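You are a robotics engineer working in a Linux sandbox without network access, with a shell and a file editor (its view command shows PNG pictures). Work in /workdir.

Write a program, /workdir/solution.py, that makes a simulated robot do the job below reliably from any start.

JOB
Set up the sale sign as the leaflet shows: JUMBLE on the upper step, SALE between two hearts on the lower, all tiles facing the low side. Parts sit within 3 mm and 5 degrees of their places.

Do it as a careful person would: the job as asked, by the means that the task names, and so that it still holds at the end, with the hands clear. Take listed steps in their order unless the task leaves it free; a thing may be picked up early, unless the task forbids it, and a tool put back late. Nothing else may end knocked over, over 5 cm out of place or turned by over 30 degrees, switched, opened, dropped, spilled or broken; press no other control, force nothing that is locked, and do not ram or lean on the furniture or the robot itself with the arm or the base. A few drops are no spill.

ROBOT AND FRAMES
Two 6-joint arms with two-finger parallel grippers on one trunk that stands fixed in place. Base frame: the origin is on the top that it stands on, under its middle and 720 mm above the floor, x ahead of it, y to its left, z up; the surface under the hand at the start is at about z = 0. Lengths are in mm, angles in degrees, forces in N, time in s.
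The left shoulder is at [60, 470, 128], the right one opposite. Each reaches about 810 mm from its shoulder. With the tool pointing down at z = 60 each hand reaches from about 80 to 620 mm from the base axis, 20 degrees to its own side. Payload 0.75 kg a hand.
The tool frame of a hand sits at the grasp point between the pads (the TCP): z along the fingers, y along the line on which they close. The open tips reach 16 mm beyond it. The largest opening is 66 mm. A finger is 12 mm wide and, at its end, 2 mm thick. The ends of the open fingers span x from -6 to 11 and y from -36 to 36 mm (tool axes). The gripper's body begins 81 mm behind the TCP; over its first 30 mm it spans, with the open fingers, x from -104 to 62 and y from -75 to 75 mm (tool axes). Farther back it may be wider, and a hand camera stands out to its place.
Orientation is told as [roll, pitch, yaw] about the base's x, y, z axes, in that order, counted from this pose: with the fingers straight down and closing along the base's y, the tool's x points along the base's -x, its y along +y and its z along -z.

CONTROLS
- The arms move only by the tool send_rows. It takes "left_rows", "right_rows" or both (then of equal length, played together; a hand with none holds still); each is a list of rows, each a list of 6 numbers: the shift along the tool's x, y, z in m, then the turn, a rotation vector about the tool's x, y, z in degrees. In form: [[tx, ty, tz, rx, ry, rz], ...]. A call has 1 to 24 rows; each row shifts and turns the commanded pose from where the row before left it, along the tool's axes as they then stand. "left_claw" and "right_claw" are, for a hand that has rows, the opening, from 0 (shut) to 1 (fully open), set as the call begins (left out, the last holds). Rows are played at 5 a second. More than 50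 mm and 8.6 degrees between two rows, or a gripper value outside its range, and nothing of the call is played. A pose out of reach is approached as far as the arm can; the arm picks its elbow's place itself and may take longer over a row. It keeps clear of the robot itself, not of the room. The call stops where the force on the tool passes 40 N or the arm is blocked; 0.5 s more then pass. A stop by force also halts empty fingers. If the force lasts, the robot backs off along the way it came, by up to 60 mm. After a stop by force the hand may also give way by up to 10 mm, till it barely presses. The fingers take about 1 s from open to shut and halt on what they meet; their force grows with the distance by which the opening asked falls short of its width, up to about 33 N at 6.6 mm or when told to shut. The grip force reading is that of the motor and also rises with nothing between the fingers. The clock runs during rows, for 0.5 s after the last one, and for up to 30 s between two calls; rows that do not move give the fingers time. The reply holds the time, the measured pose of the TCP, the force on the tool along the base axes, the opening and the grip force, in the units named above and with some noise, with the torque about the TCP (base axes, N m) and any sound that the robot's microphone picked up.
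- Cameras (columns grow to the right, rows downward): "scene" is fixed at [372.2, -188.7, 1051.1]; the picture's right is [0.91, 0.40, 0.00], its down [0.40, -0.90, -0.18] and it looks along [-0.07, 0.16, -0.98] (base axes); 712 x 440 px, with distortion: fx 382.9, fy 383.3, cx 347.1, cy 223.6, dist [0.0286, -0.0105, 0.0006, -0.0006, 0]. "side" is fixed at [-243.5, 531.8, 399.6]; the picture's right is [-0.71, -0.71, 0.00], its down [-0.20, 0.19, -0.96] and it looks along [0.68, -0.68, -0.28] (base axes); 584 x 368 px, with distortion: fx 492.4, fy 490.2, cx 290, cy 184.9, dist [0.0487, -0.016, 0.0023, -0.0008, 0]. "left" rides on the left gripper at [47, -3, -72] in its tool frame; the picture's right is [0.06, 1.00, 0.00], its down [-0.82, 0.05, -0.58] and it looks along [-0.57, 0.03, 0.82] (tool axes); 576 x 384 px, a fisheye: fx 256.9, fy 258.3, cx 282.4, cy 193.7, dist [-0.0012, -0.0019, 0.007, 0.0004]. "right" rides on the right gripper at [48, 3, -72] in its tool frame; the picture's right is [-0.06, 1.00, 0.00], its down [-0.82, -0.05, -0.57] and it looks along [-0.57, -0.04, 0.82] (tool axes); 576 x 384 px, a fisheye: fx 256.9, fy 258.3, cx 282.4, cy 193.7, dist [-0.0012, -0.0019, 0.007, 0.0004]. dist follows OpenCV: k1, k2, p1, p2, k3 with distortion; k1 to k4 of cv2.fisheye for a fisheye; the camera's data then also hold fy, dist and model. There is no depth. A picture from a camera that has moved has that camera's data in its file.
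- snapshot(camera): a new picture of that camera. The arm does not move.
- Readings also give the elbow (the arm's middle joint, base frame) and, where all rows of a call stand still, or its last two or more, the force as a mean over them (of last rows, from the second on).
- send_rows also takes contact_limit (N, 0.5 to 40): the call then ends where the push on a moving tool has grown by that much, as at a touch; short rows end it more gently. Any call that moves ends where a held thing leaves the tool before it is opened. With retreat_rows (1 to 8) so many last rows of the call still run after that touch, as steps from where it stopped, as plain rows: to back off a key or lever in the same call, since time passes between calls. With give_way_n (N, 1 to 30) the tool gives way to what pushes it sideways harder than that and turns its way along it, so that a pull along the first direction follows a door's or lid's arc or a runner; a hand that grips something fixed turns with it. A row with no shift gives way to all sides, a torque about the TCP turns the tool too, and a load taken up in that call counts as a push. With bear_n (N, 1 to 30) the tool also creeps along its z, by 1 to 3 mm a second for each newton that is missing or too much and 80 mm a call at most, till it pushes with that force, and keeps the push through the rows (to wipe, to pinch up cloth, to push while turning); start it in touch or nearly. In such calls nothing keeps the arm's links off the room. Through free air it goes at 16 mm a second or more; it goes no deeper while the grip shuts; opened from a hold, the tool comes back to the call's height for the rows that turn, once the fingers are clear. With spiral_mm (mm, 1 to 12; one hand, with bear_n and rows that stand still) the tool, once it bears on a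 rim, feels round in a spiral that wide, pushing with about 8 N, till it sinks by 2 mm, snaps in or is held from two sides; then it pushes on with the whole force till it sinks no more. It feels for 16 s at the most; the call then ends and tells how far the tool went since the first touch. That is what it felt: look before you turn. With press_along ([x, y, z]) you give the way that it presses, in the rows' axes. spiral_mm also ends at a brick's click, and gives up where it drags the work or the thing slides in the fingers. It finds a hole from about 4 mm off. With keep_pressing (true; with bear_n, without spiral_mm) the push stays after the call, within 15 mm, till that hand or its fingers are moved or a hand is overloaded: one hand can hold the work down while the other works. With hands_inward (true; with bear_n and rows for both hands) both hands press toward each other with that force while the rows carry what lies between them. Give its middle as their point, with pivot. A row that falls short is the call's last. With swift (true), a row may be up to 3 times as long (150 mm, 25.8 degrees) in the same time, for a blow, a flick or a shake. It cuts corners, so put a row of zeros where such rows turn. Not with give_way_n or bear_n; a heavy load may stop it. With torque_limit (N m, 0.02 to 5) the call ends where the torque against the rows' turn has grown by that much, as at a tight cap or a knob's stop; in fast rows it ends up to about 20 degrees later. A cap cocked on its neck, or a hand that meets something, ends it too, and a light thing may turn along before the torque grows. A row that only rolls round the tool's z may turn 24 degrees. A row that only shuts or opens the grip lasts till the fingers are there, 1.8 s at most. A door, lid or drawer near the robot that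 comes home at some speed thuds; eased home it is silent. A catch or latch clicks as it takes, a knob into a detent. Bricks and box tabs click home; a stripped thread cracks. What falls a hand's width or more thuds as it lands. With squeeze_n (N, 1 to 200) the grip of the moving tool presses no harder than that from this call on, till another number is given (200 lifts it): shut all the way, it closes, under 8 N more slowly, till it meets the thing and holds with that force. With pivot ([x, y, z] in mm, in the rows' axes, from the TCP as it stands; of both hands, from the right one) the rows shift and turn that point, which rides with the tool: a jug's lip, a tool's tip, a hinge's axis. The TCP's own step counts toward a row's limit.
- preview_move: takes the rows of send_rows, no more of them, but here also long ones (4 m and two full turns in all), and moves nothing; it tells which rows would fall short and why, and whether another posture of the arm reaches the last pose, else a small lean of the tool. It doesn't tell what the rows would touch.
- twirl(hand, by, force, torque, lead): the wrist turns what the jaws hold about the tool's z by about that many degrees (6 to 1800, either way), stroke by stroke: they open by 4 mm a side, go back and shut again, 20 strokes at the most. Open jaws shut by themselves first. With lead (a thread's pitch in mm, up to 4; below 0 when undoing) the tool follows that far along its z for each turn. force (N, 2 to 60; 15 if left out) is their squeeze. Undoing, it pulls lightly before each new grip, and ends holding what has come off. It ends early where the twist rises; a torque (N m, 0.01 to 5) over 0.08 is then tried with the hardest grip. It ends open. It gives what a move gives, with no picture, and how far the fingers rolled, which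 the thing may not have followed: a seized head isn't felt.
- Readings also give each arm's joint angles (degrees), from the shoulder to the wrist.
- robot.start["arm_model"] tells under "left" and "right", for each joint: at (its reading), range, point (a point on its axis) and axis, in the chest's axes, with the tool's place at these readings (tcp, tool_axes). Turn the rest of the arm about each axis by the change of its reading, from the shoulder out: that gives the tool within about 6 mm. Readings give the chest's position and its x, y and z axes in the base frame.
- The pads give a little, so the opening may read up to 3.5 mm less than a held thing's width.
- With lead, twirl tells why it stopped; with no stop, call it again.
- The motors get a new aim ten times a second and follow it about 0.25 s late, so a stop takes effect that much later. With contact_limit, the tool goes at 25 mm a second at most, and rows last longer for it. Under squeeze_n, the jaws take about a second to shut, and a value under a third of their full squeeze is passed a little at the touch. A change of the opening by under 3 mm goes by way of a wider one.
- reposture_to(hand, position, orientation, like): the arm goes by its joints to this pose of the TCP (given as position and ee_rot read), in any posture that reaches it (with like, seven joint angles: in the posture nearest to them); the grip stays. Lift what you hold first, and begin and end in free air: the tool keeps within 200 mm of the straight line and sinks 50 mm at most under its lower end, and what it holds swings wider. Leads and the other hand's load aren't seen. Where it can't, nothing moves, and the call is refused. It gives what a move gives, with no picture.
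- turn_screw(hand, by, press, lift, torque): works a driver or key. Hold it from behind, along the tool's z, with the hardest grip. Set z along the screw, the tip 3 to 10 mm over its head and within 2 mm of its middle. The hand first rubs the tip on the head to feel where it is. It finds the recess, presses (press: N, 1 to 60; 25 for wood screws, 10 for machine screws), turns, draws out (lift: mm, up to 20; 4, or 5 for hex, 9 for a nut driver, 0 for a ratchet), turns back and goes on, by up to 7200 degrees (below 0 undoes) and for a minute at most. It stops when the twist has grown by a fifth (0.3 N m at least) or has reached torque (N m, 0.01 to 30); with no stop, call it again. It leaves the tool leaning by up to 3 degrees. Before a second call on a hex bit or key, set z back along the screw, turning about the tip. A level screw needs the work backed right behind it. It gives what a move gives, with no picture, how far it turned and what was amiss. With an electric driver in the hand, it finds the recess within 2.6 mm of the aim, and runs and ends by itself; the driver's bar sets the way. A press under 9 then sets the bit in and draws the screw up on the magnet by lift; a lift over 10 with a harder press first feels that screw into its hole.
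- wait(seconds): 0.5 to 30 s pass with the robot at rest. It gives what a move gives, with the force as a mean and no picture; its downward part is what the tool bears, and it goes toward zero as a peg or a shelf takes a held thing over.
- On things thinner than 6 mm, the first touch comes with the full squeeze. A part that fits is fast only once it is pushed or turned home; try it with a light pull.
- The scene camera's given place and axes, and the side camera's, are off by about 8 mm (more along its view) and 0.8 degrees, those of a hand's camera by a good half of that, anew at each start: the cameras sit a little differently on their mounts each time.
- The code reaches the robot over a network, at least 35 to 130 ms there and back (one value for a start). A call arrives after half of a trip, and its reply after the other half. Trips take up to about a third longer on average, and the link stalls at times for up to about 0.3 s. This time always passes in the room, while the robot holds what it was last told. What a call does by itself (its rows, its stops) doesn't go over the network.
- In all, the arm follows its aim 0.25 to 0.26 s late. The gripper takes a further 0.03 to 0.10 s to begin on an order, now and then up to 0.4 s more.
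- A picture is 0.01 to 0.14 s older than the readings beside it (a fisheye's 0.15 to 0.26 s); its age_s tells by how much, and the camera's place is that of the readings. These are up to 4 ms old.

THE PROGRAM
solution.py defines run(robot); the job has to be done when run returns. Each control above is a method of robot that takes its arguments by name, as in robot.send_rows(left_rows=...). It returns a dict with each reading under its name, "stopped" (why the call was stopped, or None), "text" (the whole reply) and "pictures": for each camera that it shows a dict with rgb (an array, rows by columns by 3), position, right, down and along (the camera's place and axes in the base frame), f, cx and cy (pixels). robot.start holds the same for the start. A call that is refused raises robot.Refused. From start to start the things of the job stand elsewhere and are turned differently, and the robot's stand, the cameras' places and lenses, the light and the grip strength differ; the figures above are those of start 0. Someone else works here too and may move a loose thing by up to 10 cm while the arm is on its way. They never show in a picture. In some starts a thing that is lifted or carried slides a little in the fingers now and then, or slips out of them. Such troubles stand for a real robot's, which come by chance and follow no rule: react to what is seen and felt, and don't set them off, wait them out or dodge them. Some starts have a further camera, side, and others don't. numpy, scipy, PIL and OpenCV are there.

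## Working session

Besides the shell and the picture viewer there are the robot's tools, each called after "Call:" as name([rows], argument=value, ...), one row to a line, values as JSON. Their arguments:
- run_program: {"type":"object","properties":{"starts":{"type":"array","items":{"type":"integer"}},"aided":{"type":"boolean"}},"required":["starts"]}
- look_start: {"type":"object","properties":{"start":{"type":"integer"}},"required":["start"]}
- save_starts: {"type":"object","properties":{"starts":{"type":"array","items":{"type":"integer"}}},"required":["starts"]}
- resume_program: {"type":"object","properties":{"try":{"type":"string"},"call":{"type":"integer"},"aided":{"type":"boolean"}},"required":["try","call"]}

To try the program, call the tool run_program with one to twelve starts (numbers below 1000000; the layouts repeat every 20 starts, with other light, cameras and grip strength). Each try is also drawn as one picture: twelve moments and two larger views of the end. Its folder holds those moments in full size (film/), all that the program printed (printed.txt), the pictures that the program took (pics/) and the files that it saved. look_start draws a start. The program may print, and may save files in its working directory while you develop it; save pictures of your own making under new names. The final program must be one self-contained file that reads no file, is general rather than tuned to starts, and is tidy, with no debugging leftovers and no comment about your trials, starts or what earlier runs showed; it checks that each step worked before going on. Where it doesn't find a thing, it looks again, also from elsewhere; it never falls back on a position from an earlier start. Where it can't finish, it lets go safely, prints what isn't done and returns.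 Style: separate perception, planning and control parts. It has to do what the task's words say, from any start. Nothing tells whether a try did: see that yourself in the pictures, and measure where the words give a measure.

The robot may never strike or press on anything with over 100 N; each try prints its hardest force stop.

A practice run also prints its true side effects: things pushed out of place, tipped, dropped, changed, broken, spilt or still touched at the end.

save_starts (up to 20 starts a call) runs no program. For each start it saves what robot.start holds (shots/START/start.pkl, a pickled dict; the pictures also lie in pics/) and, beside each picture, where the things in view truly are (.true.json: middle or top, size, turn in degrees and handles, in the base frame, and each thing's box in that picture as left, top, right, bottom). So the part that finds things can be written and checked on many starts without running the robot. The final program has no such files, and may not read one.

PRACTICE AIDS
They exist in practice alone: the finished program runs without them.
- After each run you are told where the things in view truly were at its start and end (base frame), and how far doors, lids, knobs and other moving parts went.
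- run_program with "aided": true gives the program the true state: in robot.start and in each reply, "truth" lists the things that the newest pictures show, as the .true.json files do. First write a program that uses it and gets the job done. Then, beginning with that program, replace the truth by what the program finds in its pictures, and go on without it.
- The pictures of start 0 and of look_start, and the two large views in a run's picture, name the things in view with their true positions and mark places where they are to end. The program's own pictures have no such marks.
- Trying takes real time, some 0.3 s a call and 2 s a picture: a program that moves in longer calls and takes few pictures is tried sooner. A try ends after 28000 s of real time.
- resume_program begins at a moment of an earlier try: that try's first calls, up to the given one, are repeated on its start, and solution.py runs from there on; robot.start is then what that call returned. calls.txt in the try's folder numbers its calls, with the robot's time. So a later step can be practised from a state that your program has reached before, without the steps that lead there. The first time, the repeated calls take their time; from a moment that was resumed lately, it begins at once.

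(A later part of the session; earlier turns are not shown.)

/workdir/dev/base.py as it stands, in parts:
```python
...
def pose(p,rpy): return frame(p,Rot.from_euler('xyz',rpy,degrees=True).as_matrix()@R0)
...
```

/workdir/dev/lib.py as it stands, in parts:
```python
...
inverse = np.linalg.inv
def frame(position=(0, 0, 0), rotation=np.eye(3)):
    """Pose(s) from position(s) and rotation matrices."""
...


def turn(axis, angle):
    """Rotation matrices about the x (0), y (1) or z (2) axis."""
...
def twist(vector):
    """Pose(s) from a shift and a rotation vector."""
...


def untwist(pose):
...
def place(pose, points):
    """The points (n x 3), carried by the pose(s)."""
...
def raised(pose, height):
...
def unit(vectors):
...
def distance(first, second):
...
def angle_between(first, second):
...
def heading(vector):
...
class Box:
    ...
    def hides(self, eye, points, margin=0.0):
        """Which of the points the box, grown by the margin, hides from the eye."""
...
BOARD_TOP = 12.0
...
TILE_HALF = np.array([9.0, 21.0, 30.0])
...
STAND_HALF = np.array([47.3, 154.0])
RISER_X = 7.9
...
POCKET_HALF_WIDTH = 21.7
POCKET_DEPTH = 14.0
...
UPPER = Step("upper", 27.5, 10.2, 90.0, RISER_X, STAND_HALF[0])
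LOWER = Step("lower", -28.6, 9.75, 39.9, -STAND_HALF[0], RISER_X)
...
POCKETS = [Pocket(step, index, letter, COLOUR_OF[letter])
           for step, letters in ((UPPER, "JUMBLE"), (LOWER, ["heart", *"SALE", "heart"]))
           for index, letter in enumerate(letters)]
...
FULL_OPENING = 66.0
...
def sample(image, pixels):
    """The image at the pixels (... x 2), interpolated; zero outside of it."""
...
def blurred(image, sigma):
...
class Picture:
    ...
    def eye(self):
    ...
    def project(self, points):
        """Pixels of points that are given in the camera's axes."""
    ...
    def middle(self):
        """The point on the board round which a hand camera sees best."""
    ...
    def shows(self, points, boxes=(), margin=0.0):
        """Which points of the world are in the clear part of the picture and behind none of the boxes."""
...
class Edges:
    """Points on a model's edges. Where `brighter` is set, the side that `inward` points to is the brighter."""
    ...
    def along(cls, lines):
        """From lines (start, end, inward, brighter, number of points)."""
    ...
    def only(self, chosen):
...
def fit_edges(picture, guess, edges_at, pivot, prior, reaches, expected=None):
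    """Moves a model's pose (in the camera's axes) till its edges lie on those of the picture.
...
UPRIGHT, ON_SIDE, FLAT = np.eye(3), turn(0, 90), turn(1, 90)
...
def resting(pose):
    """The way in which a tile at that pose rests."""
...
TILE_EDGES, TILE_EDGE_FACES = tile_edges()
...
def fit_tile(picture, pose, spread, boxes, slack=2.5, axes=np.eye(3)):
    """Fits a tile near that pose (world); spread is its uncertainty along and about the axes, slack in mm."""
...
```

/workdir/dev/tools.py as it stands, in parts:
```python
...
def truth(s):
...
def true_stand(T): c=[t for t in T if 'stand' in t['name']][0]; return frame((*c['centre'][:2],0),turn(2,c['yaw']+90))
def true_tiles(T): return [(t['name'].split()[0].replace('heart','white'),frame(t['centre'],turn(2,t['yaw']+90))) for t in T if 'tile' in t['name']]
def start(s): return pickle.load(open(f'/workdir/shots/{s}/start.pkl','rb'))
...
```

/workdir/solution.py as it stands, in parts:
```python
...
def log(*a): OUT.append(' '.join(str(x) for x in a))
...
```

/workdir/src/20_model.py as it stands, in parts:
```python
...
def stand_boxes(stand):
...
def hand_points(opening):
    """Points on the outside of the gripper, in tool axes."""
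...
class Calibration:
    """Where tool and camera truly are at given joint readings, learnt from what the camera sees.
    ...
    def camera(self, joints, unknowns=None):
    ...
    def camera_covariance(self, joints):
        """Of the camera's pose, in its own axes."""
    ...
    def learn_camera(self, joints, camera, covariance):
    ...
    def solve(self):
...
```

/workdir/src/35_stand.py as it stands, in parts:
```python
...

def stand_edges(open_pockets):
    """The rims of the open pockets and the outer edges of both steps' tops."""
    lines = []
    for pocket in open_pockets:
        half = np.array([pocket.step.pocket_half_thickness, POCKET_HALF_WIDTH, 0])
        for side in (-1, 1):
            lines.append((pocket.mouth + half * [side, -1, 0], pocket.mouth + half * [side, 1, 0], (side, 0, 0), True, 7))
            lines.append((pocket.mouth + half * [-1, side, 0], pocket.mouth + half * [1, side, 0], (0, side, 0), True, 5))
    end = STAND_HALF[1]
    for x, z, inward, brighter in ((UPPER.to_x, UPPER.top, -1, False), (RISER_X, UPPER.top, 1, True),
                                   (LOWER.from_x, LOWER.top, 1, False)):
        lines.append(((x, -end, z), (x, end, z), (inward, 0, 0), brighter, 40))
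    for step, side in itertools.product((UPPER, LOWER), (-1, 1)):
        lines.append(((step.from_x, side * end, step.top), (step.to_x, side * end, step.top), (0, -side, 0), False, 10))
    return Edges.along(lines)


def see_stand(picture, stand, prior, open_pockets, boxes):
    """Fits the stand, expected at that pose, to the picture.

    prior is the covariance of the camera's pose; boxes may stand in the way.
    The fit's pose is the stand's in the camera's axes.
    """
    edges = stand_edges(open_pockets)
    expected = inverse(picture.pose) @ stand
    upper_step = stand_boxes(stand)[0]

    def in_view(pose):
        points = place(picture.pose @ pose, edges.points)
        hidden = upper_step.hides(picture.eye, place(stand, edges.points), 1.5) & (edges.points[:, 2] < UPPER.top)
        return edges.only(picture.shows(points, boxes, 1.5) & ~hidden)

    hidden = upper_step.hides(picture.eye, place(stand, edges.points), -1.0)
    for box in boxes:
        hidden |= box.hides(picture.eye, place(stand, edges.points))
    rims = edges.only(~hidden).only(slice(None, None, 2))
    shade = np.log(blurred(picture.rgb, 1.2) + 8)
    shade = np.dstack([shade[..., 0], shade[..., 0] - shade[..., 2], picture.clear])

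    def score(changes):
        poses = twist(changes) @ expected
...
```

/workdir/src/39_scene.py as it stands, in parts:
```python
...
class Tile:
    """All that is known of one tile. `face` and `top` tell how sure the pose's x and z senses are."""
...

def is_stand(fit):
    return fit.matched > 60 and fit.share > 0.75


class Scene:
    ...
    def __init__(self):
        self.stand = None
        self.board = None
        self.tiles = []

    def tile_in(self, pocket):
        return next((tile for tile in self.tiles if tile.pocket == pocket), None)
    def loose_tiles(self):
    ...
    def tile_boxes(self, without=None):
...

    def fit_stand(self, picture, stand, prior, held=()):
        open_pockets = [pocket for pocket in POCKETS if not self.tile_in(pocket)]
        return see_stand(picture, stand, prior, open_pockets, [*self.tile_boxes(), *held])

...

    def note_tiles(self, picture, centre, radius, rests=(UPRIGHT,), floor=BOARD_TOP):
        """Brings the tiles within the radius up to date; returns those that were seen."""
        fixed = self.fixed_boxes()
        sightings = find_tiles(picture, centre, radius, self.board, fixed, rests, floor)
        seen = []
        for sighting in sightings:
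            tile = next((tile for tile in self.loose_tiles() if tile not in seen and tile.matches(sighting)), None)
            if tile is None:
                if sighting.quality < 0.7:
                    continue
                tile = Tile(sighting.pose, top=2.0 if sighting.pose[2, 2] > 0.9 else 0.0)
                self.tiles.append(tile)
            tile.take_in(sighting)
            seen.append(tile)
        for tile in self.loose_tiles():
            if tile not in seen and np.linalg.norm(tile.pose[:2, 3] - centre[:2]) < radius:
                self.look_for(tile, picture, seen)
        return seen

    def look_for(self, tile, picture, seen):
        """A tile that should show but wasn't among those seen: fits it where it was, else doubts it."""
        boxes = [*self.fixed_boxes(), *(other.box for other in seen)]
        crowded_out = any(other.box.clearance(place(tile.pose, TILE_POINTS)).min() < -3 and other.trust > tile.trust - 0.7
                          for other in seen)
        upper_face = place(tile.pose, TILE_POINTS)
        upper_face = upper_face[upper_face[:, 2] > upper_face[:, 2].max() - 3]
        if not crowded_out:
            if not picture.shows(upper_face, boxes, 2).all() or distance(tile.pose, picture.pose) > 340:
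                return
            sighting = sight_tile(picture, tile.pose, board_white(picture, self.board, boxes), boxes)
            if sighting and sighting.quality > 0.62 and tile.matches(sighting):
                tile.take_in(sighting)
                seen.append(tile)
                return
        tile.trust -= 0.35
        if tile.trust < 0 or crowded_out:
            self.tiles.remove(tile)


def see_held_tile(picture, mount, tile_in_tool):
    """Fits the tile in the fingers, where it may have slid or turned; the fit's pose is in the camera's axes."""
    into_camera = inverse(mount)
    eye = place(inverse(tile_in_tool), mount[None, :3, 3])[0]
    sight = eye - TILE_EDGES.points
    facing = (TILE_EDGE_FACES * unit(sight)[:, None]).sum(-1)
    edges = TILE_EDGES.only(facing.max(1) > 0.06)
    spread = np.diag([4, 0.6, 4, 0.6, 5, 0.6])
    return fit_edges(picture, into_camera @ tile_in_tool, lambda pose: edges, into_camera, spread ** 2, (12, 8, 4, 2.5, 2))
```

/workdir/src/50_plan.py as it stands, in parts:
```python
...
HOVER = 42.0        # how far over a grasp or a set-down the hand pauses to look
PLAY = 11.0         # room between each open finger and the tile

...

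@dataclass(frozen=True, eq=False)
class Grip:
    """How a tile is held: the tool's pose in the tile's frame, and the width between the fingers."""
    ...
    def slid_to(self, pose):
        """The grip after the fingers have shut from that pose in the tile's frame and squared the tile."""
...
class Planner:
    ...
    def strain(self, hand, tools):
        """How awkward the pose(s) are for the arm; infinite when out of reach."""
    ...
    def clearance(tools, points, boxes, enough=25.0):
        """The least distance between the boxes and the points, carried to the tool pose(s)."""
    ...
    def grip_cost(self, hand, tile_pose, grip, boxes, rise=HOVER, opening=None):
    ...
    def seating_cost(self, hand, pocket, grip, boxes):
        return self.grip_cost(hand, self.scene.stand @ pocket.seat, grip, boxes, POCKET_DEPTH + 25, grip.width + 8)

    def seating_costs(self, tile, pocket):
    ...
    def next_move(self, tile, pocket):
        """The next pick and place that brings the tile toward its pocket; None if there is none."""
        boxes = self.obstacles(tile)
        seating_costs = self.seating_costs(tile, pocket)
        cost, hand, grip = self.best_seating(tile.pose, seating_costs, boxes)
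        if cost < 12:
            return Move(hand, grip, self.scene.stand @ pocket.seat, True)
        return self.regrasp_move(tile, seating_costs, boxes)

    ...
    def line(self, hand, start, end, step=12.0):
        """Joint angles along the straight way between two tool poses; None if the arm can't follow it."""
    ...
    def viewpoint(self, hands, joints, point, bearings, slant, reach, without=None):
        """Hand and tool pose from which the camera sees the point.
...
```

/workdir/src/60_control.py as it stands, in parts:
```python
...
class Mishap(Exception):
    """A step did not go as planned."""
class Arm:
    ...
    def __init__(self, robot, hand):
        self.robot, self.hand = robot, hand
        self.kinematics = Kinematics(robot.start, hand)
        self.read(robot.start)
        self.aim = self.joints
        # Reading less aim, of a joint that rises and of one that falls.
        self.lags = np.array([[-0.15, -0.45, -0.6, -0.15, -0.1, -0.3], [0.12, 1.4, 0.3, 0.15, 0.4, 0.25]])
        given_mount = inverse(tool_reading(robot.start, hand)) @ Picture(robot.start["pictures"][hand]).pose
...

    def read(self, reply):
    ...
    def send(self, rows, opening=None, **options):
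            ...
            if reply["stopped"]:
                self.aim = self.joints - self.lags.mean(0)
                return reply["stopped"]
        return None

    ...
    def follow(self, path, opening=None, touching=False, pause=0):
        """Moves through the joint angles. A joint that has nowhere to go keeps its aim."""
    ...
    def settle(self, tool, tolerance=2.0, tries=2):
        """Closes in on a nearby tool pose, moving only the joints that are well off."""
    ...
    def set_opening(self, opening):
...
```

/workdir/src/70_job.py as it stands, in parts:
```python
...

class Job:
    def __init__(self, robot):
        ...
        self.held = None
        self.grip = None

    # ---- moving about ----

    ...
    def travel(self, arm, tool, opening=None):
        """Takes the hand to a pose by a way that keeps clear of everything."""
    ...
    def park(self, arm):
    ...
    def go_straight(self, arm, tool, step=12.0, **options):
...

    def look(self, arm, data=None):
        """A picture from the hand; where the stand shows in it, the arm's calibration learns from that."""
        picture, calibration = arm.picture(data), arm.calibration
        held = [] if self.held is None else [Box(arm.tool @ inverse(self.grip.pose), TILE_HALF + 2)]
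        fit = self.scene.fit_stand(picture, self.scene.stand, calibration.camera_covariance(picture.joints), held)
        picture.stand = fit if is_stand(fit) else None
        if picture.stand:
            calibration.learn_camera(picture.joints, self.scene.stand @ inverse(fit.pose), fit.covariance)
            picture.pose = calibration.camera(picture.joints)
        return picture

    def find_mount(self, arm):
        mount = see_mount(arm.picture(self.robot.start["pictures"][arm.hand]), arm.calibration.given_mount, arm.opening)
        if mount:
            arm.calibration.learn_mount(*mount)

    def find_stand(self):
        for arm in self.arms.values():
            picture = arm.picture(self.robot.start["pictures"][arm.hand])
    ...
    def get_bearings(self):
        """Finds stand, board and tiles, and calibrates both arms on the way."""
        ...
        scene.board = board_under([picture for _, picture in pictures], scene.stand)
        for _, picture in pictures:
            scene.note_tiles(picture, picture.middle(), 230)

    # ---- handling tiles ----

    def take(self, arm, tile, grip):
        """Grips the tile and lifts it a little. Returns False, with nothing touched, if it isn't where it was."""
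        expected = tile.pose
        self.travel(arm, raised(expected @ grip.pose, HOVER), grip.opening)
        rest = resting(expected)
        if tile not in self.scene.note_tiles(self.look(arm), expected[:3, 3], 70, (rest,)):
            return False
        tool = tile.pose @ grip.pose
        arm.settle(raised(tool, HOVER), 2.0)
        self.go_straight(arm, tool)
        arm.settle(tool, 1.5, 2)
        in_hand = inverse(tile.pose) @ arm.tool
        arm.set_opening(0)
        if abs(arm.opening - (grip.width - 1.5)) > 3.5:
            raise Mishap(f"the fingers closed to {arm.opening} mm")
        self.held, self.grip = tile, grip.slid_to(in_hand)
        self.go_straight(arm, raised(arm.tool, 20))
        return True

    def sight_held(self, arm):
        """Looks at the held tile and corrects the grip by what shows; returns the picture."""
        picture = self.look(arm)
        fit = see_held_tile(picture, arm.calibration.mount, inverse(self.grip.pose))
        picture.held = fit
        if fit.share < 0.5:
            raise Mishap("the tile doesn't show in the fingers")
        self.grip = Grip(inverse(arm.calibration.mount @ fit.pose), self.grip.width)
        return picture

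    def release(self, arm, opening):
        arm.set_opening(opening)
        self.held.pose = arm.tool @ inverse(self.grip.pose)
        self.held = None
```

```bash
cd /workdir; cat runs/006_start4/out.txt | cut -c1-330; for s in 12 9; do grep -v '\-> (4\|-> (-3\|repost' runs/006_start$s/out.txt | cut -c1-130; done
```

```text
take True 16.9 51.0
C pk1 t60 held 66/71 -0.1 -0.0 2.1 0.3 -0.3 -0.0 stand (110, 126) off 0.3 0.2
   w0 2.4 3.5 3.0 6.4 -9.0 0.6
   -> (4, 3.5, -5, 1) 3.9 6.0 -2.6 7.2 -9.2 1.0 [1.6, 2.8, 8.1]
   -> (-4, -4, -7, 1) -1.1 0.2 -4.7 7.6 -9.5 0.3 [13.3, 16.5, 2.4]
   -> (-3, -3, -11, 0.6) -1.5 -1.5 -6.5 4.8 -6.0 0.2 [-5.8, -8.2, -1.3]
   -> (0.75, 0.7, -15, 0) -0.7 -0.3 -12.7 -0.4 -0.0 -0.4 [-13.4, -15.9, 0.1]
C pk2 t72 held 61/71 -0.3 -0.0 2.3 0.3 2.2 -0.1 stand (118, 136) off 0.7 -0.6
   w0 6.5 0.7 2.9 6.5 -9.4 0.6
   -> (0.75, 0.7, -15, 0) -0.3 -0.4 -12.4 0.1 -0.0 -0.2 [-13.9, -13.2, 0.6]
C pk3 t80 held 56/71 -0.6 -0.0 2.6 0.4 5.2 0.1 stand (116, 136) off 0.6 -0.2
   w0 5.6 2.1 4.0 6.8 -9.3 0.5
   -> (4, 3.5, -5, 1) 4.5 4.4 -1.9 7.2 -9.1 0.8 [1.6, 2.9, 9.7]
   -> (-4, -4, -7, 1) -1.3 0.1 -2.3 7.8 -9.8 0.6 [13.3, 13.0, 2.2]
   -> (-3, -3, -11, 0.6) -1.0 -0.3 -7.2 4.7 -6.1 0.4 [-7.7, -5.8, -0.6]
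   -> (0.75, 0.7, -15, 0) -0.1 0.6 -12.5 -0.1 -0.2 -0.1 [-13.3, -13.3, 0.4]
C pk4 t91 held 62/71 -0.9 0.0 2.9 0.8 6.9 -0.1 stand (127, 145) off -0.0 -0.1
   w0 3.4 3.8 5.1 7.0 -8.9 0.7
   -> (0.75, 0.7, -15, 0) -0.0 -0.4 -12.0 0.1 -0.0 -0.1 [-12.7, -10.4, 0.3]
C pk5 t99 held 63/71 -1.1 -0.1 3.3 0.6 9.7 -0.1 stand (151, 164) off -0.7 -0.3
   w0 2.6 3.9 5.5 7.2 -9.1 0.4
   -> (4, 3.5, -5, 1) 3.3 4.8 -2.7 7.1 -9.3 0.9 [1.5, 3.5, 11.5]
   -> (-4, -4, -7, 1) -3.3 0.2 -0.4 8.1 -9.8 1.0 [10.0, 9.1, 4.1]
   -> (-3, -3, -11, 0.6) -2.4 1.3 -2.1 5.2 -6.7 0.0 [-7.9, -4.8, 8.7]
   -> (0.75, 0.7, -15, 0) -0.8 6.9 -8.6 1.1 -0.8 -0.1 [-10.0, -2.2, 4.8]
take True 16.7 51.5
C pk1 t58 held 61/71 0.8 -0.1 3.9 0.5 0.2 -0.5 stand (123, 128) off 0.4 0.9
   w0 3.1 4.1 3.9 6.7 -8.9 0.6
   -> (-4, -4, -7, 1) 1.0 -0.8 -7.8 7.3 -9.6 0.4 [14.2, 16.8, 1.5]
   -> (0.75, 0.7, -15, 0) -0.8 -1.3 -13.0 -0.7 -0.0 -0.2 [-12.9, -17.5, -0.3]
C pk2 t68 held 52/71 0.8 -0.1 3.9 -0.1 0.7 -0.4 stand (112, 130) off -0.2 -0.5
   w0 3.3 3.3 3.3 7.0 -9.2 0.4
   -> (0.75, 0.7, -15, 0) -1.5 -1.1 -13.0 -0.4 -0.1 -0.0 [-11.8, -14.6, 2.3]
C pk3 t77 held 52/71 1.0 -0.1 3.9 -0.3 0.5 -0.5 stand (116, 136) off 0.4 0.4
   w0 4.9 3.5 5.7 6.7 -9.3 0.9
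   -> (-4, -4, -7, 1) -0.9 -0.3 -3.2 8.1 -9.7 0.3 [12.2, 13.3, 0.4]
   -> (0.75, 0.7, -15, 0) -1.1 -0.9 -13.1 -0.0 0.1 -0.0 [-13.9, -11.2, -0.5]
C pk4 t86 held 60/71 0.8 -0.2 4.0 -0.5 1.3 -0.6 stand None off 0.4 -0.2
   w0 4.5 4.5 5.2 7.3 -9.0 0.4
   -> (0.75, 0.7, -15, 0) -0.7 -0.1 -12.7 0.1 -0.1 -0.3 [-12.4, -8.7, -0.2]
C pk5 t94 held 62/71 0.8 -0.2 4.4 -0.4 0.3 -0.8 stand None off 0.7 -0.9
   w0 3.9 1.7 5.6 6.9 -9.0 0.6
   -> (-4, -4, -7, 1) -1.4 0.2 -2.6 8.2 -10.0 0.9 [11.9, 10.6, 2.2]
   -> (0.75, 0.7, -15, 0) -0.8 -0.1 -12.0 0.2 0.1 -0.5 [-11.9, -9.0, 1.2]
C pk11 t106 held 56/71 1.2 -0.0 5.8 -0.4 -2.1 -0.5 stand (129, 158) off -0.3 -0.3
   w0 4.4 2.4 5.5 6.9 -8.9 0.7
   -> (0.75, 0.7, -15, 0) 1.1 0.9 -11.6 0.3 -0.4 -0.1 [-10.4, -9.1, 9.0]
C pk10 t113 held 61/71 1.8 0.0 5.7 -0.1 -4.4 -0.4 stand (110, 135) off -0.1 0.5
   w0 4.8 3.1 3.9 6.7 -9.0 0.7
   -> (-4, -4, -7, 1) 0.4 0.4 -1.8 8.0 -10.3 0.7 [12.2, 9.6, 1.5]
   -> (0.75, 0.7, -15, 0) 0.8 1.0 -12.3 0.3 -0.3 -0.1 [-9.1, -8.4, 5.5]
C pk9 t122 held 57/71 2.3 -0.1 5.3 -0.2 -5.8 -0.1 stand (86, 108) off -0.6 -0.0
   w0 4.3 4.1 5.5 6.8 -9.3 0.6
   -> (0.75, 0.7, -15, 0) -1.0 -0.1 -13.2 0.3 0.2 0.0 [-10.2, -9.5, 2.7]
C pk8 t129 held 59/71 2.6 -0.2 5.4 -0.2 -6.7 -0.2 stand (86, 108) off 1.0 0.5
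   w0 5.9 3.1 4.0 6.9 -9.2 0.7
   -> (-4, -4, -7, 1) -1.5 -0.9 -4.8 7.5 -9.5 0.6 [9.5, 14.0, -2.1]
   -> (0.75, 0.7, -15, 0) -2.0 -1.1 -12.9 -0.2 0.3 0.2 [-13.0, -15.6, 5.7]
C pk7 t138 held 59/71 2.7 -0.1 5.3 -0.1 -7.5 -0.3 stand None off -0.7 -0.6
   w0 2.6 2.4 4.3 6.8 -8.8 0.5
   -> (0.75, 0.7, -15, 0) -3.5 -1.6 -12.4 -0.2 0.4 0.4 [-12.6, -17.2, 5.8]
C pk1 t147 held 64/71 3.7 -0.1 5.3 0.1 -11.0 -0.2 stand None off -0.5 -0.7
   w0 4.2 2.9 5.0 7.1 -9.3 0.4
   -> (-4, -4, -7, 1) -3.7 -1.6 -5.0 7.5 -9.6 0.7 [11.3, 14.1, 0.0]
   -> (0.75, 0.7, -15, 0) -3.6 -2.2 -12.9 -0.0 0.2 0.6 [-13.6, -16.3, 0.8]
C pk3 t158 held 63/71 3.2 -0.0 5.5 0.3 -10.9 -0.1 stand None off 0.3 0.8
   w0 4.7 5.6 5.2 7.1 -9.2 1.1
   -> (0.75, 0.7, -15, 0) 1.2 -1.3 -11.2 0.1 -0.3 0.4 [-13.2, -13.2, 2.8]
A pk5 t166 held 58/71 4.1 0.1 5.7 0.5 -13.4 0.2 stand None off -0.2 -1.0
   w0 0.6 -0.5 4.7 0.2 0.1 0.2
   spiral stopped in row 3 (right hand): it sank and bears again, or is held from two sides; the commanded pose is now the measure
A pk10 t184 held 64/71 4.1 -0.0 6.4 -0.1 -14.3 0.4 stand None off -0.8 0.4
   w0 -0.0 0.4 3.5 -0.6 0.1 0.2
   spiral stopped in row 3 (right hand): it sank and bears again, or is held from two sides; the commanded pose is now the measure
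take True 17.0 48.7
C pk1 t56 held 64/71 0.2 -0.2 2.0 0.1 -0.3 0.0 stand (99, 119) off -0.4 0.5
   w0 2.5 5.4 5.9 6.8 -9.5 0.4
   -> (-4, -4, -7, 1) 0.3 -1.1 -6.4 7.1 -10.1 0.5 [14.4, 14.3, 2.9]
   -> (0.75, 0.7, -15, 0) -0.9 -1.1 -12.8 -0.7 -0.2 0.2 [-12.4, -13.7, -3.0]
C pk2 t67 held 67/71 -0.1 -0.2 1.9 -0.4 2.1 0.1 stand (102, 117) off -0.9 -1.0
   w0 1.0 4.4 6.4 7.2 -9.1 0.6
   -> (0.75, 0.7, -15, 0) -1.2 -2.6 -12.5 -0.4 -0.3 0.3 [-11.9, -11.3, -0.2]
C pk3 t76 held 63/71 -0.6 -0.2 2.0 -0.2 5.6 0.1 stand (105, 134) off -0.4 -0.8
   w0 2.8 5.2 6.0 7.4 -9.0 0.7
   -> (-4, -4, -7, 1) -1.2 -2.1 -3.0 7.6 -9.9 0.8 [11.7, 11.9, 2.5]
   -> (0.75, 0.7, -15, 0) -0.5 -2.2 -12.8 -0.2 -0.4 0.2 [-12.4, -9.1, 1.9]
C pk4 t86 held 50/71 -1.3 -0.0 2.6 0.0 9.7 0.2 stand (160, 183) off -0.9 0.2
   w0 2.4 5.2 5.1 7.4 -9.0 0.8
   -> (0.75, 0.7, -15, 0) -0.4 -0.2 -13.3 0.0 0.0 0.2 [-10.9, -8.4, 2.0]
C pk5 t94 held 56/71 -1.5 -0.0 2.8 -0.2 11.2 0.2 stand (157, 194) off 0.0 0.1
   w0 2.8 4.5 4.6 7.2 -8.8 0.4
   -> (-4, -4, -7, 1) -1.3 -0.1 -3.7 7.7 -9.9 0.8 [12.3, 10.2, 0.2]
   -> (0.75, 0.7, -15, 0) -1.3 -0.1 -13.6 0.1 -0.1 -0.2 [-11.3, -7.8, 1.5]
C pk11 t106 held 49/64 -1.5 0.1 2.9 -0.3 11.7 -0.2 stand (180, 215) off 1.0 -0.5
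   w0 5.5 2.3 5.5 6.8 -9.2 0.5
   -> (0.75, 0.7, -15, 0) 0.8 0.5 -13.2 0.1 -0.2 -0.2 [-11.6, -6.6, 3.5]
C pk10 t114 held 48/58 -2.0 0.0 3.7 -0.4 14.2 -0.1 stand (172, 200) off -0.4 0.8
   w0 3.4 4.7 4.7 7.1 -9.1 0.8
   -> (-4, -4, -7, 1) 0.3 1.1 -2.9 7.8 -10.1 1.1 [11.2, 10.2, 1.2]
   -> (0.75, 0.7, -15, 0) 0.7 1.0 -13.2 -0.1 -0.4 -0.1 [-8.6, -6.7, 2.3]
C pk9 t123 held 30/36 -3.0 -0.1 5.1 -0.5 13.9 -0.2 stand (135, 163) off -1.0 0.3
   w0 3.4 4.8 4.2 6.6 -9.0 0.8
   -> (0.75, 0.7, -15, 0) 0.2 -0.7 -11.9 -0.1 -0.2 -0.0 [-9.3, -11.0, 2.0]
C pk8 t131 held 27/36 -2.7 -0.1 4.9 -0.4 13.9 -0.3 stand (96, 118) off 0.1 0.6
   w0 4.3 4.7 4.9 7.0 -9.1 0.9
   -> (-4, -4, -7, 1) 0.1 -0.4 -3.9 7.6 -9.8 0.5 [12.9, 14.9, 0.0]
   -> (0.75, 0.7, -15, 0) 0.3 -0.9 -12.4 -0.4 -0.2 0.0 [-11.3, -12.8, 2.6]
C pk7 t140 held 30/36 -2.5 -0.0 5.3 -0.4 13.6 -0.4 stand (77, 100) off -0.8 -0.5
   w0 4.1 3.1 5.3 6.6 -9.2 0.6
   -> (0.75, 0.7, -15, 0) -0.3 -1.3 -12.7 -0.2 -0.3 -0.1 [-12.8, -15.8, 2.0]
C pk1 t149 held 32/36 -2.0 0.2 6.0 -0.4 12.3 -0.6 stand (106, 129) off -0.8 -0.1
   w0 5.2 1.9 5.1 6.6 -9.4 0.5
   -> (-4, -4, -7, 1) -1.3 -1.7 -2.2 8.0 -10.0 0.5 [13.9, 15.2, 4.7]
   -> (0.75, 0.7, -15, 0) -0.1 -2.0 -11.2 -0.6 -0.0 -0.1 [-15.9, -19.5, 0.2]
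C pk3 t162 held 35/48 -0.4 0.2 4.9 -0.1 11.8 -0.4 stand (137, 166) off -0.4 0.5
   w0 3.9 3.9 7.9 7.1 -9.2 0.5
   -> (0.75, 0.7, -15, 0) -1.2 1.6 -12.7 0.6 -0.5 0.0 [-10.2, -7.7, -0.2]
A pk5 t171 held 59/71 0.7 0.3 4.9 0.4 7.0 -0.4 stand (177, 207) off -0.2 -0.1
   w0 -0.2 0.5 6.1 0.2 -0.3 0.1
   spiral stopped in row 3 (right hand): it sank and bears again, or is held from two sides; the commanded pose is now the measure
A pk10 t184 held 63/71 0.9 0.5 5.2 0.9 5.1 -0.5 stand (152, 180) off -0.2 -0.2
   w0 -0.1 0.3 4.4 -0.2 0.1 -0.0
   spiral None 0.8 3.3 -18.0 -0.4 0.2 -0.2 18.7s [4.2, 1.9, 9.7] ['the right tool went since the first touch: [0.3, 3.1, -4.1]']
A pk8 t211 held 56/71 -1.0 0.1 9.1 -0.0 4.8 -0.5 stand None off -0.7 -0.2
   w0 1.0 -0.0 3.5 -0.3 -0.0 0.2
   spiral stopped in row 3 (right hand): it sank and bears again, or is held from two sides; the commanded pose is now the measure
A pk2 t222 held 58/71 -0.9 -0.1 9.6 0.5 3.8 -0.4 stand (90, 118) off -0.4 0.3
   w0 -0.3 0.6 1.7 -0.3 0.4 -0.3
   spiral stopped in row 3 (right hand): it sank and bears again, or is held from two sides; the commanded pose is now the measure
A pk4 t235 held 48/71 -2.3 -0.6 11.7 2.4 -0.2 -1.2 stand (145, 187) off 0.3 -0.9
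   w0 -0.0 -0.9 5.5 -0.3 0.2 -0.1
   spiral None -0.9 1.8 -3.5 1.1 -1.5 0.5 17.9s [-10.8, -12.7, 5.2] ['the right tool went since the first touch: [-2.8, 1.0, -4.8]
A pk9 t261 held 63/71 -1.2 0.2 14.1 0.9 -2.7 0.0 stand None off -0.7 -0.4
   w0 1.1 0.3 5.3 -0.0 -0.3 0.1
   spiral stopped in row 3 (right hand): it sank and bears again, or is held from two sides; the commanded pose is now the measure
[[-0.18  0.31 -0.22 -0.38 -0.16 -0.27]
 [ 0.23  2.03  0.78  0.14  0.48  0.31]]
```

```bash
cd /workdir
python - <<'EOF'
p='/workdir/src/35_stand.py'; s=open(p).read()
a=s.index('def stand_edges')
s=s[:a]+'''def stand_edges(open_pockets):
    """The rims of the open pockets and the outer edges of both steps' tops."""
    lines = []
    for pocket in open_pockets:
        half = np.array([pocket.step.pocket_half_thickness, POCKET_HALF_WIDTH, 0])
        for side in (-1, 1):
            lines.append((pocket.mouth + half * [side, -1, 0], pocket.mouth + half * [side, 1, 0], (side, 0, 0), True, 13))
            lines.append((pocket.mouth + half * [-1, side, 0], pocket.mouth + half * [1, side, 0], (0, side, 0), True, 7))
    end = STAND_HALF[1]
    for x, z, inward, brighter in ((UPPER.to_x, UPPER.top, -1, False), (RISER_X, UPPER.top, 1, True),
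                                   (LOWER.from_x, LOWER.top, 1, False)):
        lines.append(((x, -end, z), (x, end, z), (inward, 0, 0), brighter, 90))
    for step, side in itertools.product((UPPER, LOWER), (-1, 1)):
        lines.append(((step.from_x, side * end, step.top), (step.to_x, side * end, step.top), (0, -side, 0), False, 20))
    return Edges.along(lines)


def see_stand(picture, stand, prior, open_pockets, boxes):
    """Fits the stand, expected at that pose, to the picture.

    prior is the covariance of the camera's pose relative to the stand; boxes may be in the way.
    The fit's pose is the stand's in the camera's axes.
    """
    edges = stand_edges(open_pockets)
    points = place(stand, edges.points)
    near_enough = np.arange(len(points)) * 0.618 % 1 < 130 / np.linalg.norm(points - picture.eye, axis=1)
    hidden = stand_boxes(stand)[0].hides(picture.eye, points, 1.5) & (edges.points[:, 2] < UPPER.top)
    edges = edges.only(near_enough & ~hidden)
    expected = inverse(picture.pose) @ stand

    def in_view(pose):
        return edges.only(picture.shows(place(picture.pose @ pose, edges.points), boxes, 1.5))

    hidden = np.zeros(len(edges.points), bool)
    for box in boxes:
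        hidden |= box.hides(picture.eye, place(stand, edges.points))
    rims = edges.only(~hidden).only(slice(None, None, 2))
    shade = np.log(blurred(picture.rgb, 1.2) + 8)
    shade = np.dstack([shade[..., 0], shade[..., 0] - shade[..., 2], picture.clear])

    def score(changes):
        poses = twist(changes) @ expected
        on, off = (sample(shade, picture.project(place(poses, rims.points + shift * rims.inward))) for shift in (2.2, -3))
        contrast = np.where(rims.brighter, on[..., 0] - off[..., 0], on[..., 1] - off[..., 1])
        surprise = (changes @ inverse(prior) * changes).sum(-1)
        return (np.tanh(2.5 * contrast) * on[..., 2] * off[..., 2]).sum(-1) - 0.15 * surprise

    spread = np.linalg.cholesky(prior).T
    count = 4000 if np.trace(prior[3:, 3:]) > 2 else 400
    change, _ = search(score, np.random.default_rng(0).normal(size=(count, 6)) @ spread * 1.2, spread * 0.4,
                       rounds=8 if count > 1000 else 3)
    return fit_edges(picture, twist(change) @ expected, in_view, np.eye(4), prior, (4, 3, 2, 2), expected=expected)


def slide_covariance(camera, stand, shift, angle):
    """What a slide of the stand on the board means for the camera's pose relative to it, in camera axes."""
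    seen = inverse(camera) @ stand
    slides = untwist(seen @ twist(0.01 * np.eye(6)[[0, 1, 5]]) @ inverse(seen)) * 100 * [[shift], [shift], [angle]]
    return slides.T @ slides
'''
open(p,'w').write(s)

p='/workdir/src/39_scene.py'; s=open(p).read()
s=s.replace('''def is_stand(fit):
    return fit.matched > 60 and fit.share > 0.75
''','''def is_stand(fit):
    return fit.matched > 50 and fit.share > 0.68
''')
s=s.replace('''    def note_tiles(self''','''    def move_stand(self, stand):
        for tile in self.tiles:
            if tile.pocket:
                tile.pose = stand @ inverse(self.stand) @ tile.pose
        self.stand = stand

    def note_tiles(self''')
s=s.replace("tile = Tile(sighting.pose, top=2.0 if sighting.pose[2, 2] > 0.9 else 0.0)","tile = Tile(sighting.pose)")
a=s.index('def see_held_tile')
s=s[:a]+'''def see_held_tile(picture, mount, tile_in_tool):
    """Fits the tile in the fingers, where it may have slid or turned; the fit's pose is in the camera's axes."""
    into_camera = inverse(mount)
    spread = np.diag([4, 0.6, 4, 0.6, 5, 0.6])

    def edges_at(pose):
        sight = unit(inverse(pose)[:3, 3] - TILE_EDGES.points)
        return TILE_EDGES.only((TILE_EDGE_FACES * sight[:, None]).sum(-1).max(1) > 0.06)

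    def fit_from(x, z, angle):
        guess = into_camera @ twist([x, 0, z, 0, angle, 0]) @ tile_in_tool
        return fit_edges(picture, guess, edges_at, into_camera, spread ** 2, (10, 6, 4, 2.5, 2))

    fit = fit_from(0, 0, 0)
    if fit.share < 0.8:
        others = [fit_from(*start) for start in itertools.product((-4, 0, 4), (0, 6, 12), (-16, -8, 0, 8, 16))]
        fit = max([fit, *others], key=lambda other: other.matched - 0.4 * other.tried + 3 * (other is fit))
    return fit
'''
open(p,'w').write(s)

p='/workdir/src/60_control.py'; s=open(p).read()
s=s.replace("self.aim = self.joints - self.lags.mean(0)","self.aim = self.joints")
open(p,'w').write(s)

p='/workdir/src/50_plan.py'; s=open(p).read()
s=s.replace('''@dataclass
class Move:''','''# A tile goes into its pocket leaning, one corner first, and is righted while that corner is drawn into
# the pocket's corner. Each row: the tile's corner from the pocket's (x, y, z) and the share of the lean.
ENTRY_LEAN = (14.0, 8.0)
ENTRY_LOOK = [(4, 3.5, 24, 1.2)]
ENTRY_APPROACH = [(4, 3.5, 18, 1.15), (4, 3.5, 12, 1.1), (4, 3.5, 6, 1.05)]
ENTRY_CATCH = [(4, 3.5, 2, 1.02), (4, 3.5, -1.5, 0.99), (3.5, 3, -4, 0.95), (1.5, 1, -4.5, 0.88),
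               (-0.5, -1, -5, 0.8), (-1.8, -2.5, -6, 0.72), (-1.8, -2.5, -8, 0.6), (-1.5, -2, -10, 0.45)]
ENTRY_HOME = [(-0.5, -0.8, -12, 0.25), (0.4, 0.3, -14, 0.08), (0.75, 0.7, -15.5, 0)]
LEADING_CORNER = frame(-TILE_HALF)


def pocket_corner(stand, pocket):
    return stand @ frame(pocket.mouth - [TILE_HALF[0] + 0.75, POCKET_HALF_WIDTH, 0])


def entry_tools(stand, pocket, grip, rows):
    """The tool poses for rows of the entry."""
    rows = np.array(rows, float)
    leaning = frame(rows[:, :3], turn(1, -ENTRY_LEAN[0] * rows[:, 3]) @ turn(0, ENTRY_LEAN[1] * rows[:, 3]))
    return pocket_corner(stand, pocket) @ leaning @ inverse(LEADING_CORNER) @ grip.pose


@dataclass
class Move:''')
s=s.replace('''        return self.grip_cost(hand, self.scene.stand @ pocket.seat, grip, boxes, POCKET_DEPTH + 25, grip.width + 8)
''','''        """The right hand is preferred: the entry leans toward its shoulder."""
        stand = self.scene.stand
        cost = self.grip_cost(hand, stand @ pocket.seat, grip, boxes, opening=SEAT_OPENING)
        if np.isfinite(cost):
            leaning = entry_tools(stand, pocket, grip, [ENTRY_LOOK[0], ENTRY_CATCH[2]])
            if np.isinf(self.strain(hand, leaning)).any() or self.clearance(leaning, hand_points(grip.width), boxes) < 4:
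                return np.inf
        return cost + (6 if hand == "left" else 0)
''')
s=s.replace('''PLAY = 11.0 ''','''SEAT_OPENING = 28.0     # to let go of a tile between the rows
PLAY = 11.0 ''')
s=s.replace("        if cost < 12:\n","        if cost < 12 and (hand == \"right\" or not any(way[0] == \"right\" for way in seating_costs)):\n")
open(p,'w').write(s)

p='/workdir/src/70_job.py'; s=open(p).read()
a=s.index('    def look(self'); b=s.index('    def find_mount')
s=s[:a]+'''    def look(self, arm, data=None):
        """A picture from the hand. Where the stand shows, it teaches the arm's calibration.

        Once the work has begun the stand may have slid, so from then on its place is learnt too.
        """
        picture, calibration, scene = arm.picture(data), arm.calibration, self.scene
        held = [] if self.held is None else [Box(arm.tool @ inverse(self.grip.pose), TILE_HALF + 2)]
        slide = slide_covariance(picture.pose, scene.stand, 1.5, 0.5) * self.surveyed
        fit = scene.fit_stand(picture, scene.stand, calibration.camera_covariance(picture.joints) + slide, held, self.held)
        picture.stand = fit
        if is_stand(fit):
            calibration.learn_camera(picture.joints, scene.stand @ inverse(fit.pose), fit.covariance + 100 * slide)
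            picture.pose = calibration.camera(picture.joints)
            if self.surveyed:
                scene.note_stand(picture, fit)
        return picture

'''+s[b:]
s=s.replace("        self.grip = None\n","        self.grip = None\n        self.surveyed = False\n")
a=s.index('        for _, picture in pictures:\n            scene.note_tiles')
s=s[:a]+'''        for _, picture in pictures:
            scene.note_tiles(picture, picture.middle(), 230)
        for tile in scene.tiles:
            if not tile.upright and tile.top < 2:
                tile.pose = tile.pose @ frame(rotation=turn(0, 180))
            tile.top = 2.0
        self.surveyed = True

    def view(self, point, bearings, slant, reach, without=None):
        """A picture of the point by whichever hand can take it; None if neither can."""
        joints = {hand: arm.joints for hand, arm in self.arms.items()}
        choice = self.planner.viewpoint(self.arms, joints, point, bearings, slant, reach, without)
        if choice is None:
            return None
        arm = self.arms[choice[0]]
        self.travel(arm, choice[1], FULL_OPENING)
        return self.look(arm)

    def read_face(self, tile):
        """Looks at the tile's broad side, to tell its face from its back and its top from its foot."""
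        normal = tile.pose[:3, 0]
        if abs(normal[2]) > 0.7:
            bearings, slant = np.arange(0, 360, 45), 15
        else:
            sides = (0,) if tile.face > SURE else (0, 180)
            bearings, slant = [heading(normal) + side + off for side in sides for off in (-25, 0, 25)], 45
        picture = self.view(tile.pose[:3, 3], bearings, slant, 200, tile)
        if picture is None:
            raise Mishap(f"no hand can look at the {tile.colour} tile")
        self.scene.note_tiles(picture, tile.pose[:3, 3], 130, (resting(tile.pose),))

    def search(self, colour, near):
        """Looks over the board, the nearest places first, till a loose tile of that colour shows."""
        scene = self.scene
        grid = np.array(list(itertools.product((-110, 0, 110), (-280, -140, 0, 140, 280), [BOARD_TOP + 20])))
        points = sorted(place(scene.board, grid), key=lambda point: np.linalg.norm(point - near))
        for point in [np.array([*near[:2], BOARD_TOP + 20]), *points]:
            picture = self.view(point, np.arange(0, 360, 45), 15, 260)
            if picture is not None:
                scene.note_tiles(picture, point, 170, (UPRIGHT, FLAT, ON_SIDE))
                if scene.candidates(colour):
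                    return
        raise Mishap(f"no {colour} tile is to be seen")

    # ---- handling tiles ----

    def take(self, arm, tile, grip):
        """Grips the tile and lifts it a little. Returns False, with nothing touched, if it isn't where it was."""
        expected = tile.pose
        self.travel(arm, raised(expected @ grip.pose, HOVER), grip.opening)
        seen = self.scene.note_tiles(self.look(arm), expected[:3, 3], 110, (resting(expected),))
        if tile not in seen or angle_between(tile.pose, expected) > 20:
            if tile not in seen:
                self.scene.doubt(tile, 0.7)
            return False
        tool = tile.pose @ grip.pose
        arm.settle(raised(tool, HOVER), 3.0)
        self.go_straight(arm, tool)
        if distance(arm.tool, tool) > 7:
            raise Mishap("the fingers did not get round the tile")
        arm.settle(tool, 3.0, 1)
        in_hand = inverse(tile.pose) @ arm.tool
        arm.set_opening(0)
        if abs(arm.opening - (grip.width - 1.5)) > 3.5:
            raise Mishap(f"the fingers closed to {arm.opening} mm")
        self.held, self.grip = tile, grip.slid_to(in_hand)
        return True

    def sight_held(self, arm):
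        """Looks at the held tile and corrects the grip by what shows; returns the picture."""
        picture = self.look(arm)
        fit = see_held_tile(picture, arm.calibration.mount, inverse(self.grip.pose))
        picture.held = fit
        if fit.share < 0.5:
            raise Mishap("the tile doesn't show in the fingers")
        self.grip = Grip(inverse(arm.calibration.mount @ fit.pose), self.grip.width)
        return picture

    def release(self, arm, opening):
        """Lets go and rises clear of the tile."""
        tile = self.held
        tile.pose, tile.precision = arm.tool @ inverse(self.grip.pose), 0.0
        arm.set_opening(opening)
        self.held = None
        self.go_straight(arm, raised(arm.tool, HOVER))

    def set_down(self, arm, goal):
        self.travel(arm, raised(goal @ self.grip.pose, 25))
        self.sight_held(arm)
        arm.settle(raised(goal @ self.grip.pose, 25), 3.0, 1)
        self.go_straight(arm, raised(goal @ self.grip.pose, -1), 7, touching=True)
        tile = self.held
        self.release(arm, self.grip.opening)
        tile.pose = laid_level(tile.pose)

    def corner_offset(self, arm, pocket):
        """Where the held tile's leading corner is, seen from the pocket's corner."""
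        return (inverse(pocket_corner(self.scene.stand, pocket)) @ arm.tool @ inverse(self.grip.pose) @ LEADING_CORNER)[:3, 3]

    def enter(self, arm, pocket):
        """One go at the pocket; True if the tile is home."""
        def path(rows, shift=(0, 0, 0)):
            joints = arm.calibration.joints(entry_tools(self.scene.stand, pocket, self.grip, np.add(rows, [*shift, 0])))
            if np.isnan(joints).any():
                raise Mishap("the pocket is out of reach")
            return joints

        self.travel(arm, entry_tools(self.scene.stand, pocket, self.grip, ENTRY_LOOK)[0])
        if not is_stand(self.sight_held(arm).stand):
            raise Mishap("the stand doesn't show where it was")
        arm.follow(path(ENTRY_APPROACH))
        arm.follow(path(ENTRY_CATCH), touching=True)
        if self.corner_offset(arm, pocket)[2] < -4.5:
            arm.follow(path(ENTRY_HOME), touching=True)
            if self.corner_offset(arm, pocket)[2] < -10:
                return True
        self.go_straight(arm, raised(arm.tool, 25), 6)
        return False

    def seat(self, arm, pocket):
        if not any(self.enter(arm, pocket) for _ in range(3)):
            raise Mishap(f"{pocket} did not go in")
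        tile = self.held
        self.release(arm, SEAT_OPENING)
        tile.pose, tile.pocket = self.scene.stand @ pocket.seat, pocket
        if not self.scene.sits_well(tile, self.look(arm)):
            print(f"{pocket} does not look seated")

    # ---- the steps ----

    def advance(self, pocket):
        """The next step toward filling the pocket."""
        candidates = self.scene.candidates(pocket.colour)
        if not candidates:
            return self.search(pocket.colour, self.scene.last_seen.get(pocket.colour, self.scene.stand[:3, 3]))
        tile = candidates[0]
        if tile.face < SURE or (tile.top < SURE and tile.pose[2, 0] < 0.7):
            return self.read_face(tile)
        move = self.planner.next_move(tile, pocket)
        if move is None:
            raise Mishap(f"the {tile.colour} tile cannot be gripped")
        arm = self.arms[move.hand]
        if self.take(arm, tile, move.grip):
            self.seat(arm, pocket) if move.to_pocket else self.set_down(arm, move.goal)

    def recover(self):
        raise SystemError("recover")

    def fill(self, pocket):
        for _ in range(14):
            if self.scene.tile_in(pocket):
                return
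            try:
                self.advance(pocket)
            except Mishap as mishap:
                print(f"{pocket}: {mishap}")
                self.recover()

    def work(self):
        self.get_bearings()
        for pocket in POCKETS:
            self.fill(pocket)
        for arm in self.arms.values():
            self.park(arm)


def run(robot):
    Job(robot).work()
'''
s=s.replace("class Job:","SURE = 0.7      # enough evidence for a tile's face or top\n\n\nclass Job:",1).replace("0, 0)]\n\n\nSURE","0, 0)]\nSURE")
open(p,'w').write(s)

p='/workdir/src/39_scene.py'; s=open(p).read()
s=s.replace('''    def fit_stand(self, picture, stand, prior, held=()):
''','''    def candidates(self, colour):
        """The loose tiles of that colour, the surest first."""
        tiles = [tile for tile in self.loose_tiles() if tile.colour == colour]
        return sorted(tiles, key=lambda tile: (-min(tile.trust, 0.45), np.linalg.norm(tile.pose[:2, 3] - self.stand[:2, 3])))

    def doubt(self, tile, amount):
        tile.trust -= amount
        if tile.trust < 0 and tile in self.tiles:
            self.tiles.remove(tile)
            self.last_seen[tile.colour] = tile.pose[:3, 3]

    def fit_stand(self, picture, stand, prior, held=(), without=None):
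''').replace("[*self.tile_boxes(), *held])","[*self.tile_boxes(without), *held])")
s=s.replace('''        tile.trust -= 0.35
        if tile.trust < 0 or crowded_out:
            self.tiles.remove(tile)
''','''        self.doubt(tile, 2 if crowded_out else 0.35)

    def sits_well(self, tile, picture):
        """Whether the picture shows the tile at the floor of its pocket."""
        seat = self.stand @ tile.pocket.seat
        boxes = [*self.tile_boxes(tile), *(Box(box.pose, box.half - 1.5) for box in stand_boxes(self.stand))]
        fit = fit_tile(picture, seat, (1.5, 1.5, 5, 3, 3, 2), boxes)
        self.last_fit = (fit, untwist(inverse(seat) @ fit.pose))
        return fit.share > 0.55 and distance(fit.pose, seat) < 4 and angle_between(fit.pose, seat) < 5
''')
s=s.replace("        self.tiles = []\n","        self.tiles = []\n        self.last_seen = {}     # by colour, where a tile that is gone was last\n")
s=s.replace('''    def move_stand(self''','''    def note_stand(self, picture, fit):
        """Follows a small slide of the stand, as far as the fit can tell it."""
        seen = inverse(picture.pose) @ self.stand
        slides = untwist(seen @ twist(0.01 * np.eye(6)[[0, 1, 5]]) @ inverse(seen)) * 100
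        weight = inverse(fit.covariance + np.diag(Calibration.MODEL_NOISE ** 2))
        x, y, angle = np.linalg.solve(slides @ weight @ slides.T + np.diag([0.1, 0.1, 1.0]),
                                      slides @ weight @ untwist(fit.pose @ inverse(seen)))
        self.move_stand(self.stand @ frame((x, y, 0), turn(2, angle)))

    def move_stand(self''')
s=s.replace('''def is_stand(fit)''','''def laid_level(pose, floor=BOARD_TOP):
    """The pose that a tile takes when it is let go near this one."""
    axis = np.abs(pose[2, :3]).argmax()
    across = np.cross(pose[:3, axis] * np.sign(pose[2, axis]), [0, 0, 1])
    rotation = twist([0, 0, 0, *(unit(across) * np.degrees(np.arcsin(np.linalg.norm(across))))])[:3, :3] @ pose[:3, :3]
    return frame((*pose[:2, 3], floor + TILE_HALF[axis]), rotation)


def is_stand(fit)''')
open(p,'w').write(s)
EOF
./build.sh; cd dev; cat > t_plan.py <<'EOF'
from tools import *
class R: pass
for s in map(int,sys.argv[1:]):
    r=R(); r.start=start(s); T=truth(s); j=Job(r); sc=j.scene; sc.stand=true_stand(T); sc.board=sc.stand@frame((28,0,0))
    sc.tiles=[Tile(t,1,{c:0},2,2,1) for c,t in true_tiles(T)]; line=[]; t0=time.time()
    for pk in POCKETS:
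        tile=sc.candidates(pk.colour)[0]; w=pk.letter[0]+':'
        for k in range(4):
            m=j.planner.next_move(tile,pk)
            if m is None: w+='NONE'; break
            w+=f"{m.hand[0]}{np.degrees(np.arcsin(-m.grip.pose[2,0])):.0f}{'' if m.grip.width<20 else 'W'}"
            if not m.to_pocket: w+=f"({m.goal[0,3]-sc.stand[0,3]:.0f},{m.goal[1,3]-sc.stand[1,3]:.0f},{heading(m.goal[:,0]):.0f})"
            tile.pose=m.goal
            if m.to_pocket: break
        tile.pocket=pk; tile.pose=sc.stand@pk.seat; line.append(w)
    print(s,' '.join(line),f'{time.time()-t0:.0f}s')
EOF
python t_plan.py 0 2 4 7 11 12 18
```

```text
0 J:l7W(-112,120,-30)r15 U:r5 M:r-0 B:l-0W(-112,120,-30)r-0 L:r-0 E:l-0(-112,120,0)r-0 h:l-0W(-112,120,-30)r-0 S:l-0(-112,120,0)r-0 A:r-0 L:r-0 E:r15 h:l-0(-112,150,-90)r-0 1s
2 J:l22W(-112,120,-60)r10 U:r-0 M:r-0 B:l7W(-112,120,-60)r-0 L:r-0 E:l7(-112,120,0)r-0 h:l7W(-112,120,-60)r-0 S:l7(-112,120,0)r-0 A:r-0 L:r-0 E:r10 h:l-0W(-112,180,-60)r-0 1s
4 J:l15W(-112,120,-30)r20 U:r10 M:r-0 B:l-0W(-112,120,-30)r-0 L:r-0 E:l-0(-112,120,0)r-0 h:l-0W(-112,120,-30)r5 S:l7(-112,120,0)r-0 A:r-0 L:r-0 E:r15 h:l-0W(-112,120,60)r-0 1s
7 J:l-15(-112,120,-60)r20 U:r10 M:r-0 B:l-0(-112,120,0)r-0 L:r-0 E:l-0(-112,120,0)r-0 h:l-0W(-112,120,-30)r5 S:l7(-112,120,0)r-0 A:r-0 L:r-0 E:r15 h:l-0W(-112,120,-30)r-0 1s
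11 J:l22W(-112,120,-60)r10 U:r-0 M:r-0 B:l7W(-112,120,-60)r-0 L:r-0 E:l7(-112,120,0)r-0 h:l7W(-112,120,-60)r-0 S:l7(-112,120,0)r-0 A:r-0 L:r-0 E:r10 h:l-0W(-112,180,60)r-0 1s
12 J:l15W(-112,120,-60)r5 U:r-0 M:r-0 B:l-0(-112,120,-30)r-0 L:r-0 E:l-0(-112,120,-30)r-0 h:l-0(-112,120,-30)r-0 S:r10 A:r-0 L:r-0 E:r5 h:l-0(-112,180,0)r-0 1s
18 J:l22W(-112,120,60)r20 U:r10 M:r-0 B:l-0W(-112,120,-30)r-0 L:r-0 E:l-0(-112,120,0)r-0 h:l-0W(-112,120,-30)r5 S:l7(-112,120,0)r-0 A:r-0 L:r-0 E:r15 h:l-0W(-112,120,-30)r-0 1s
```

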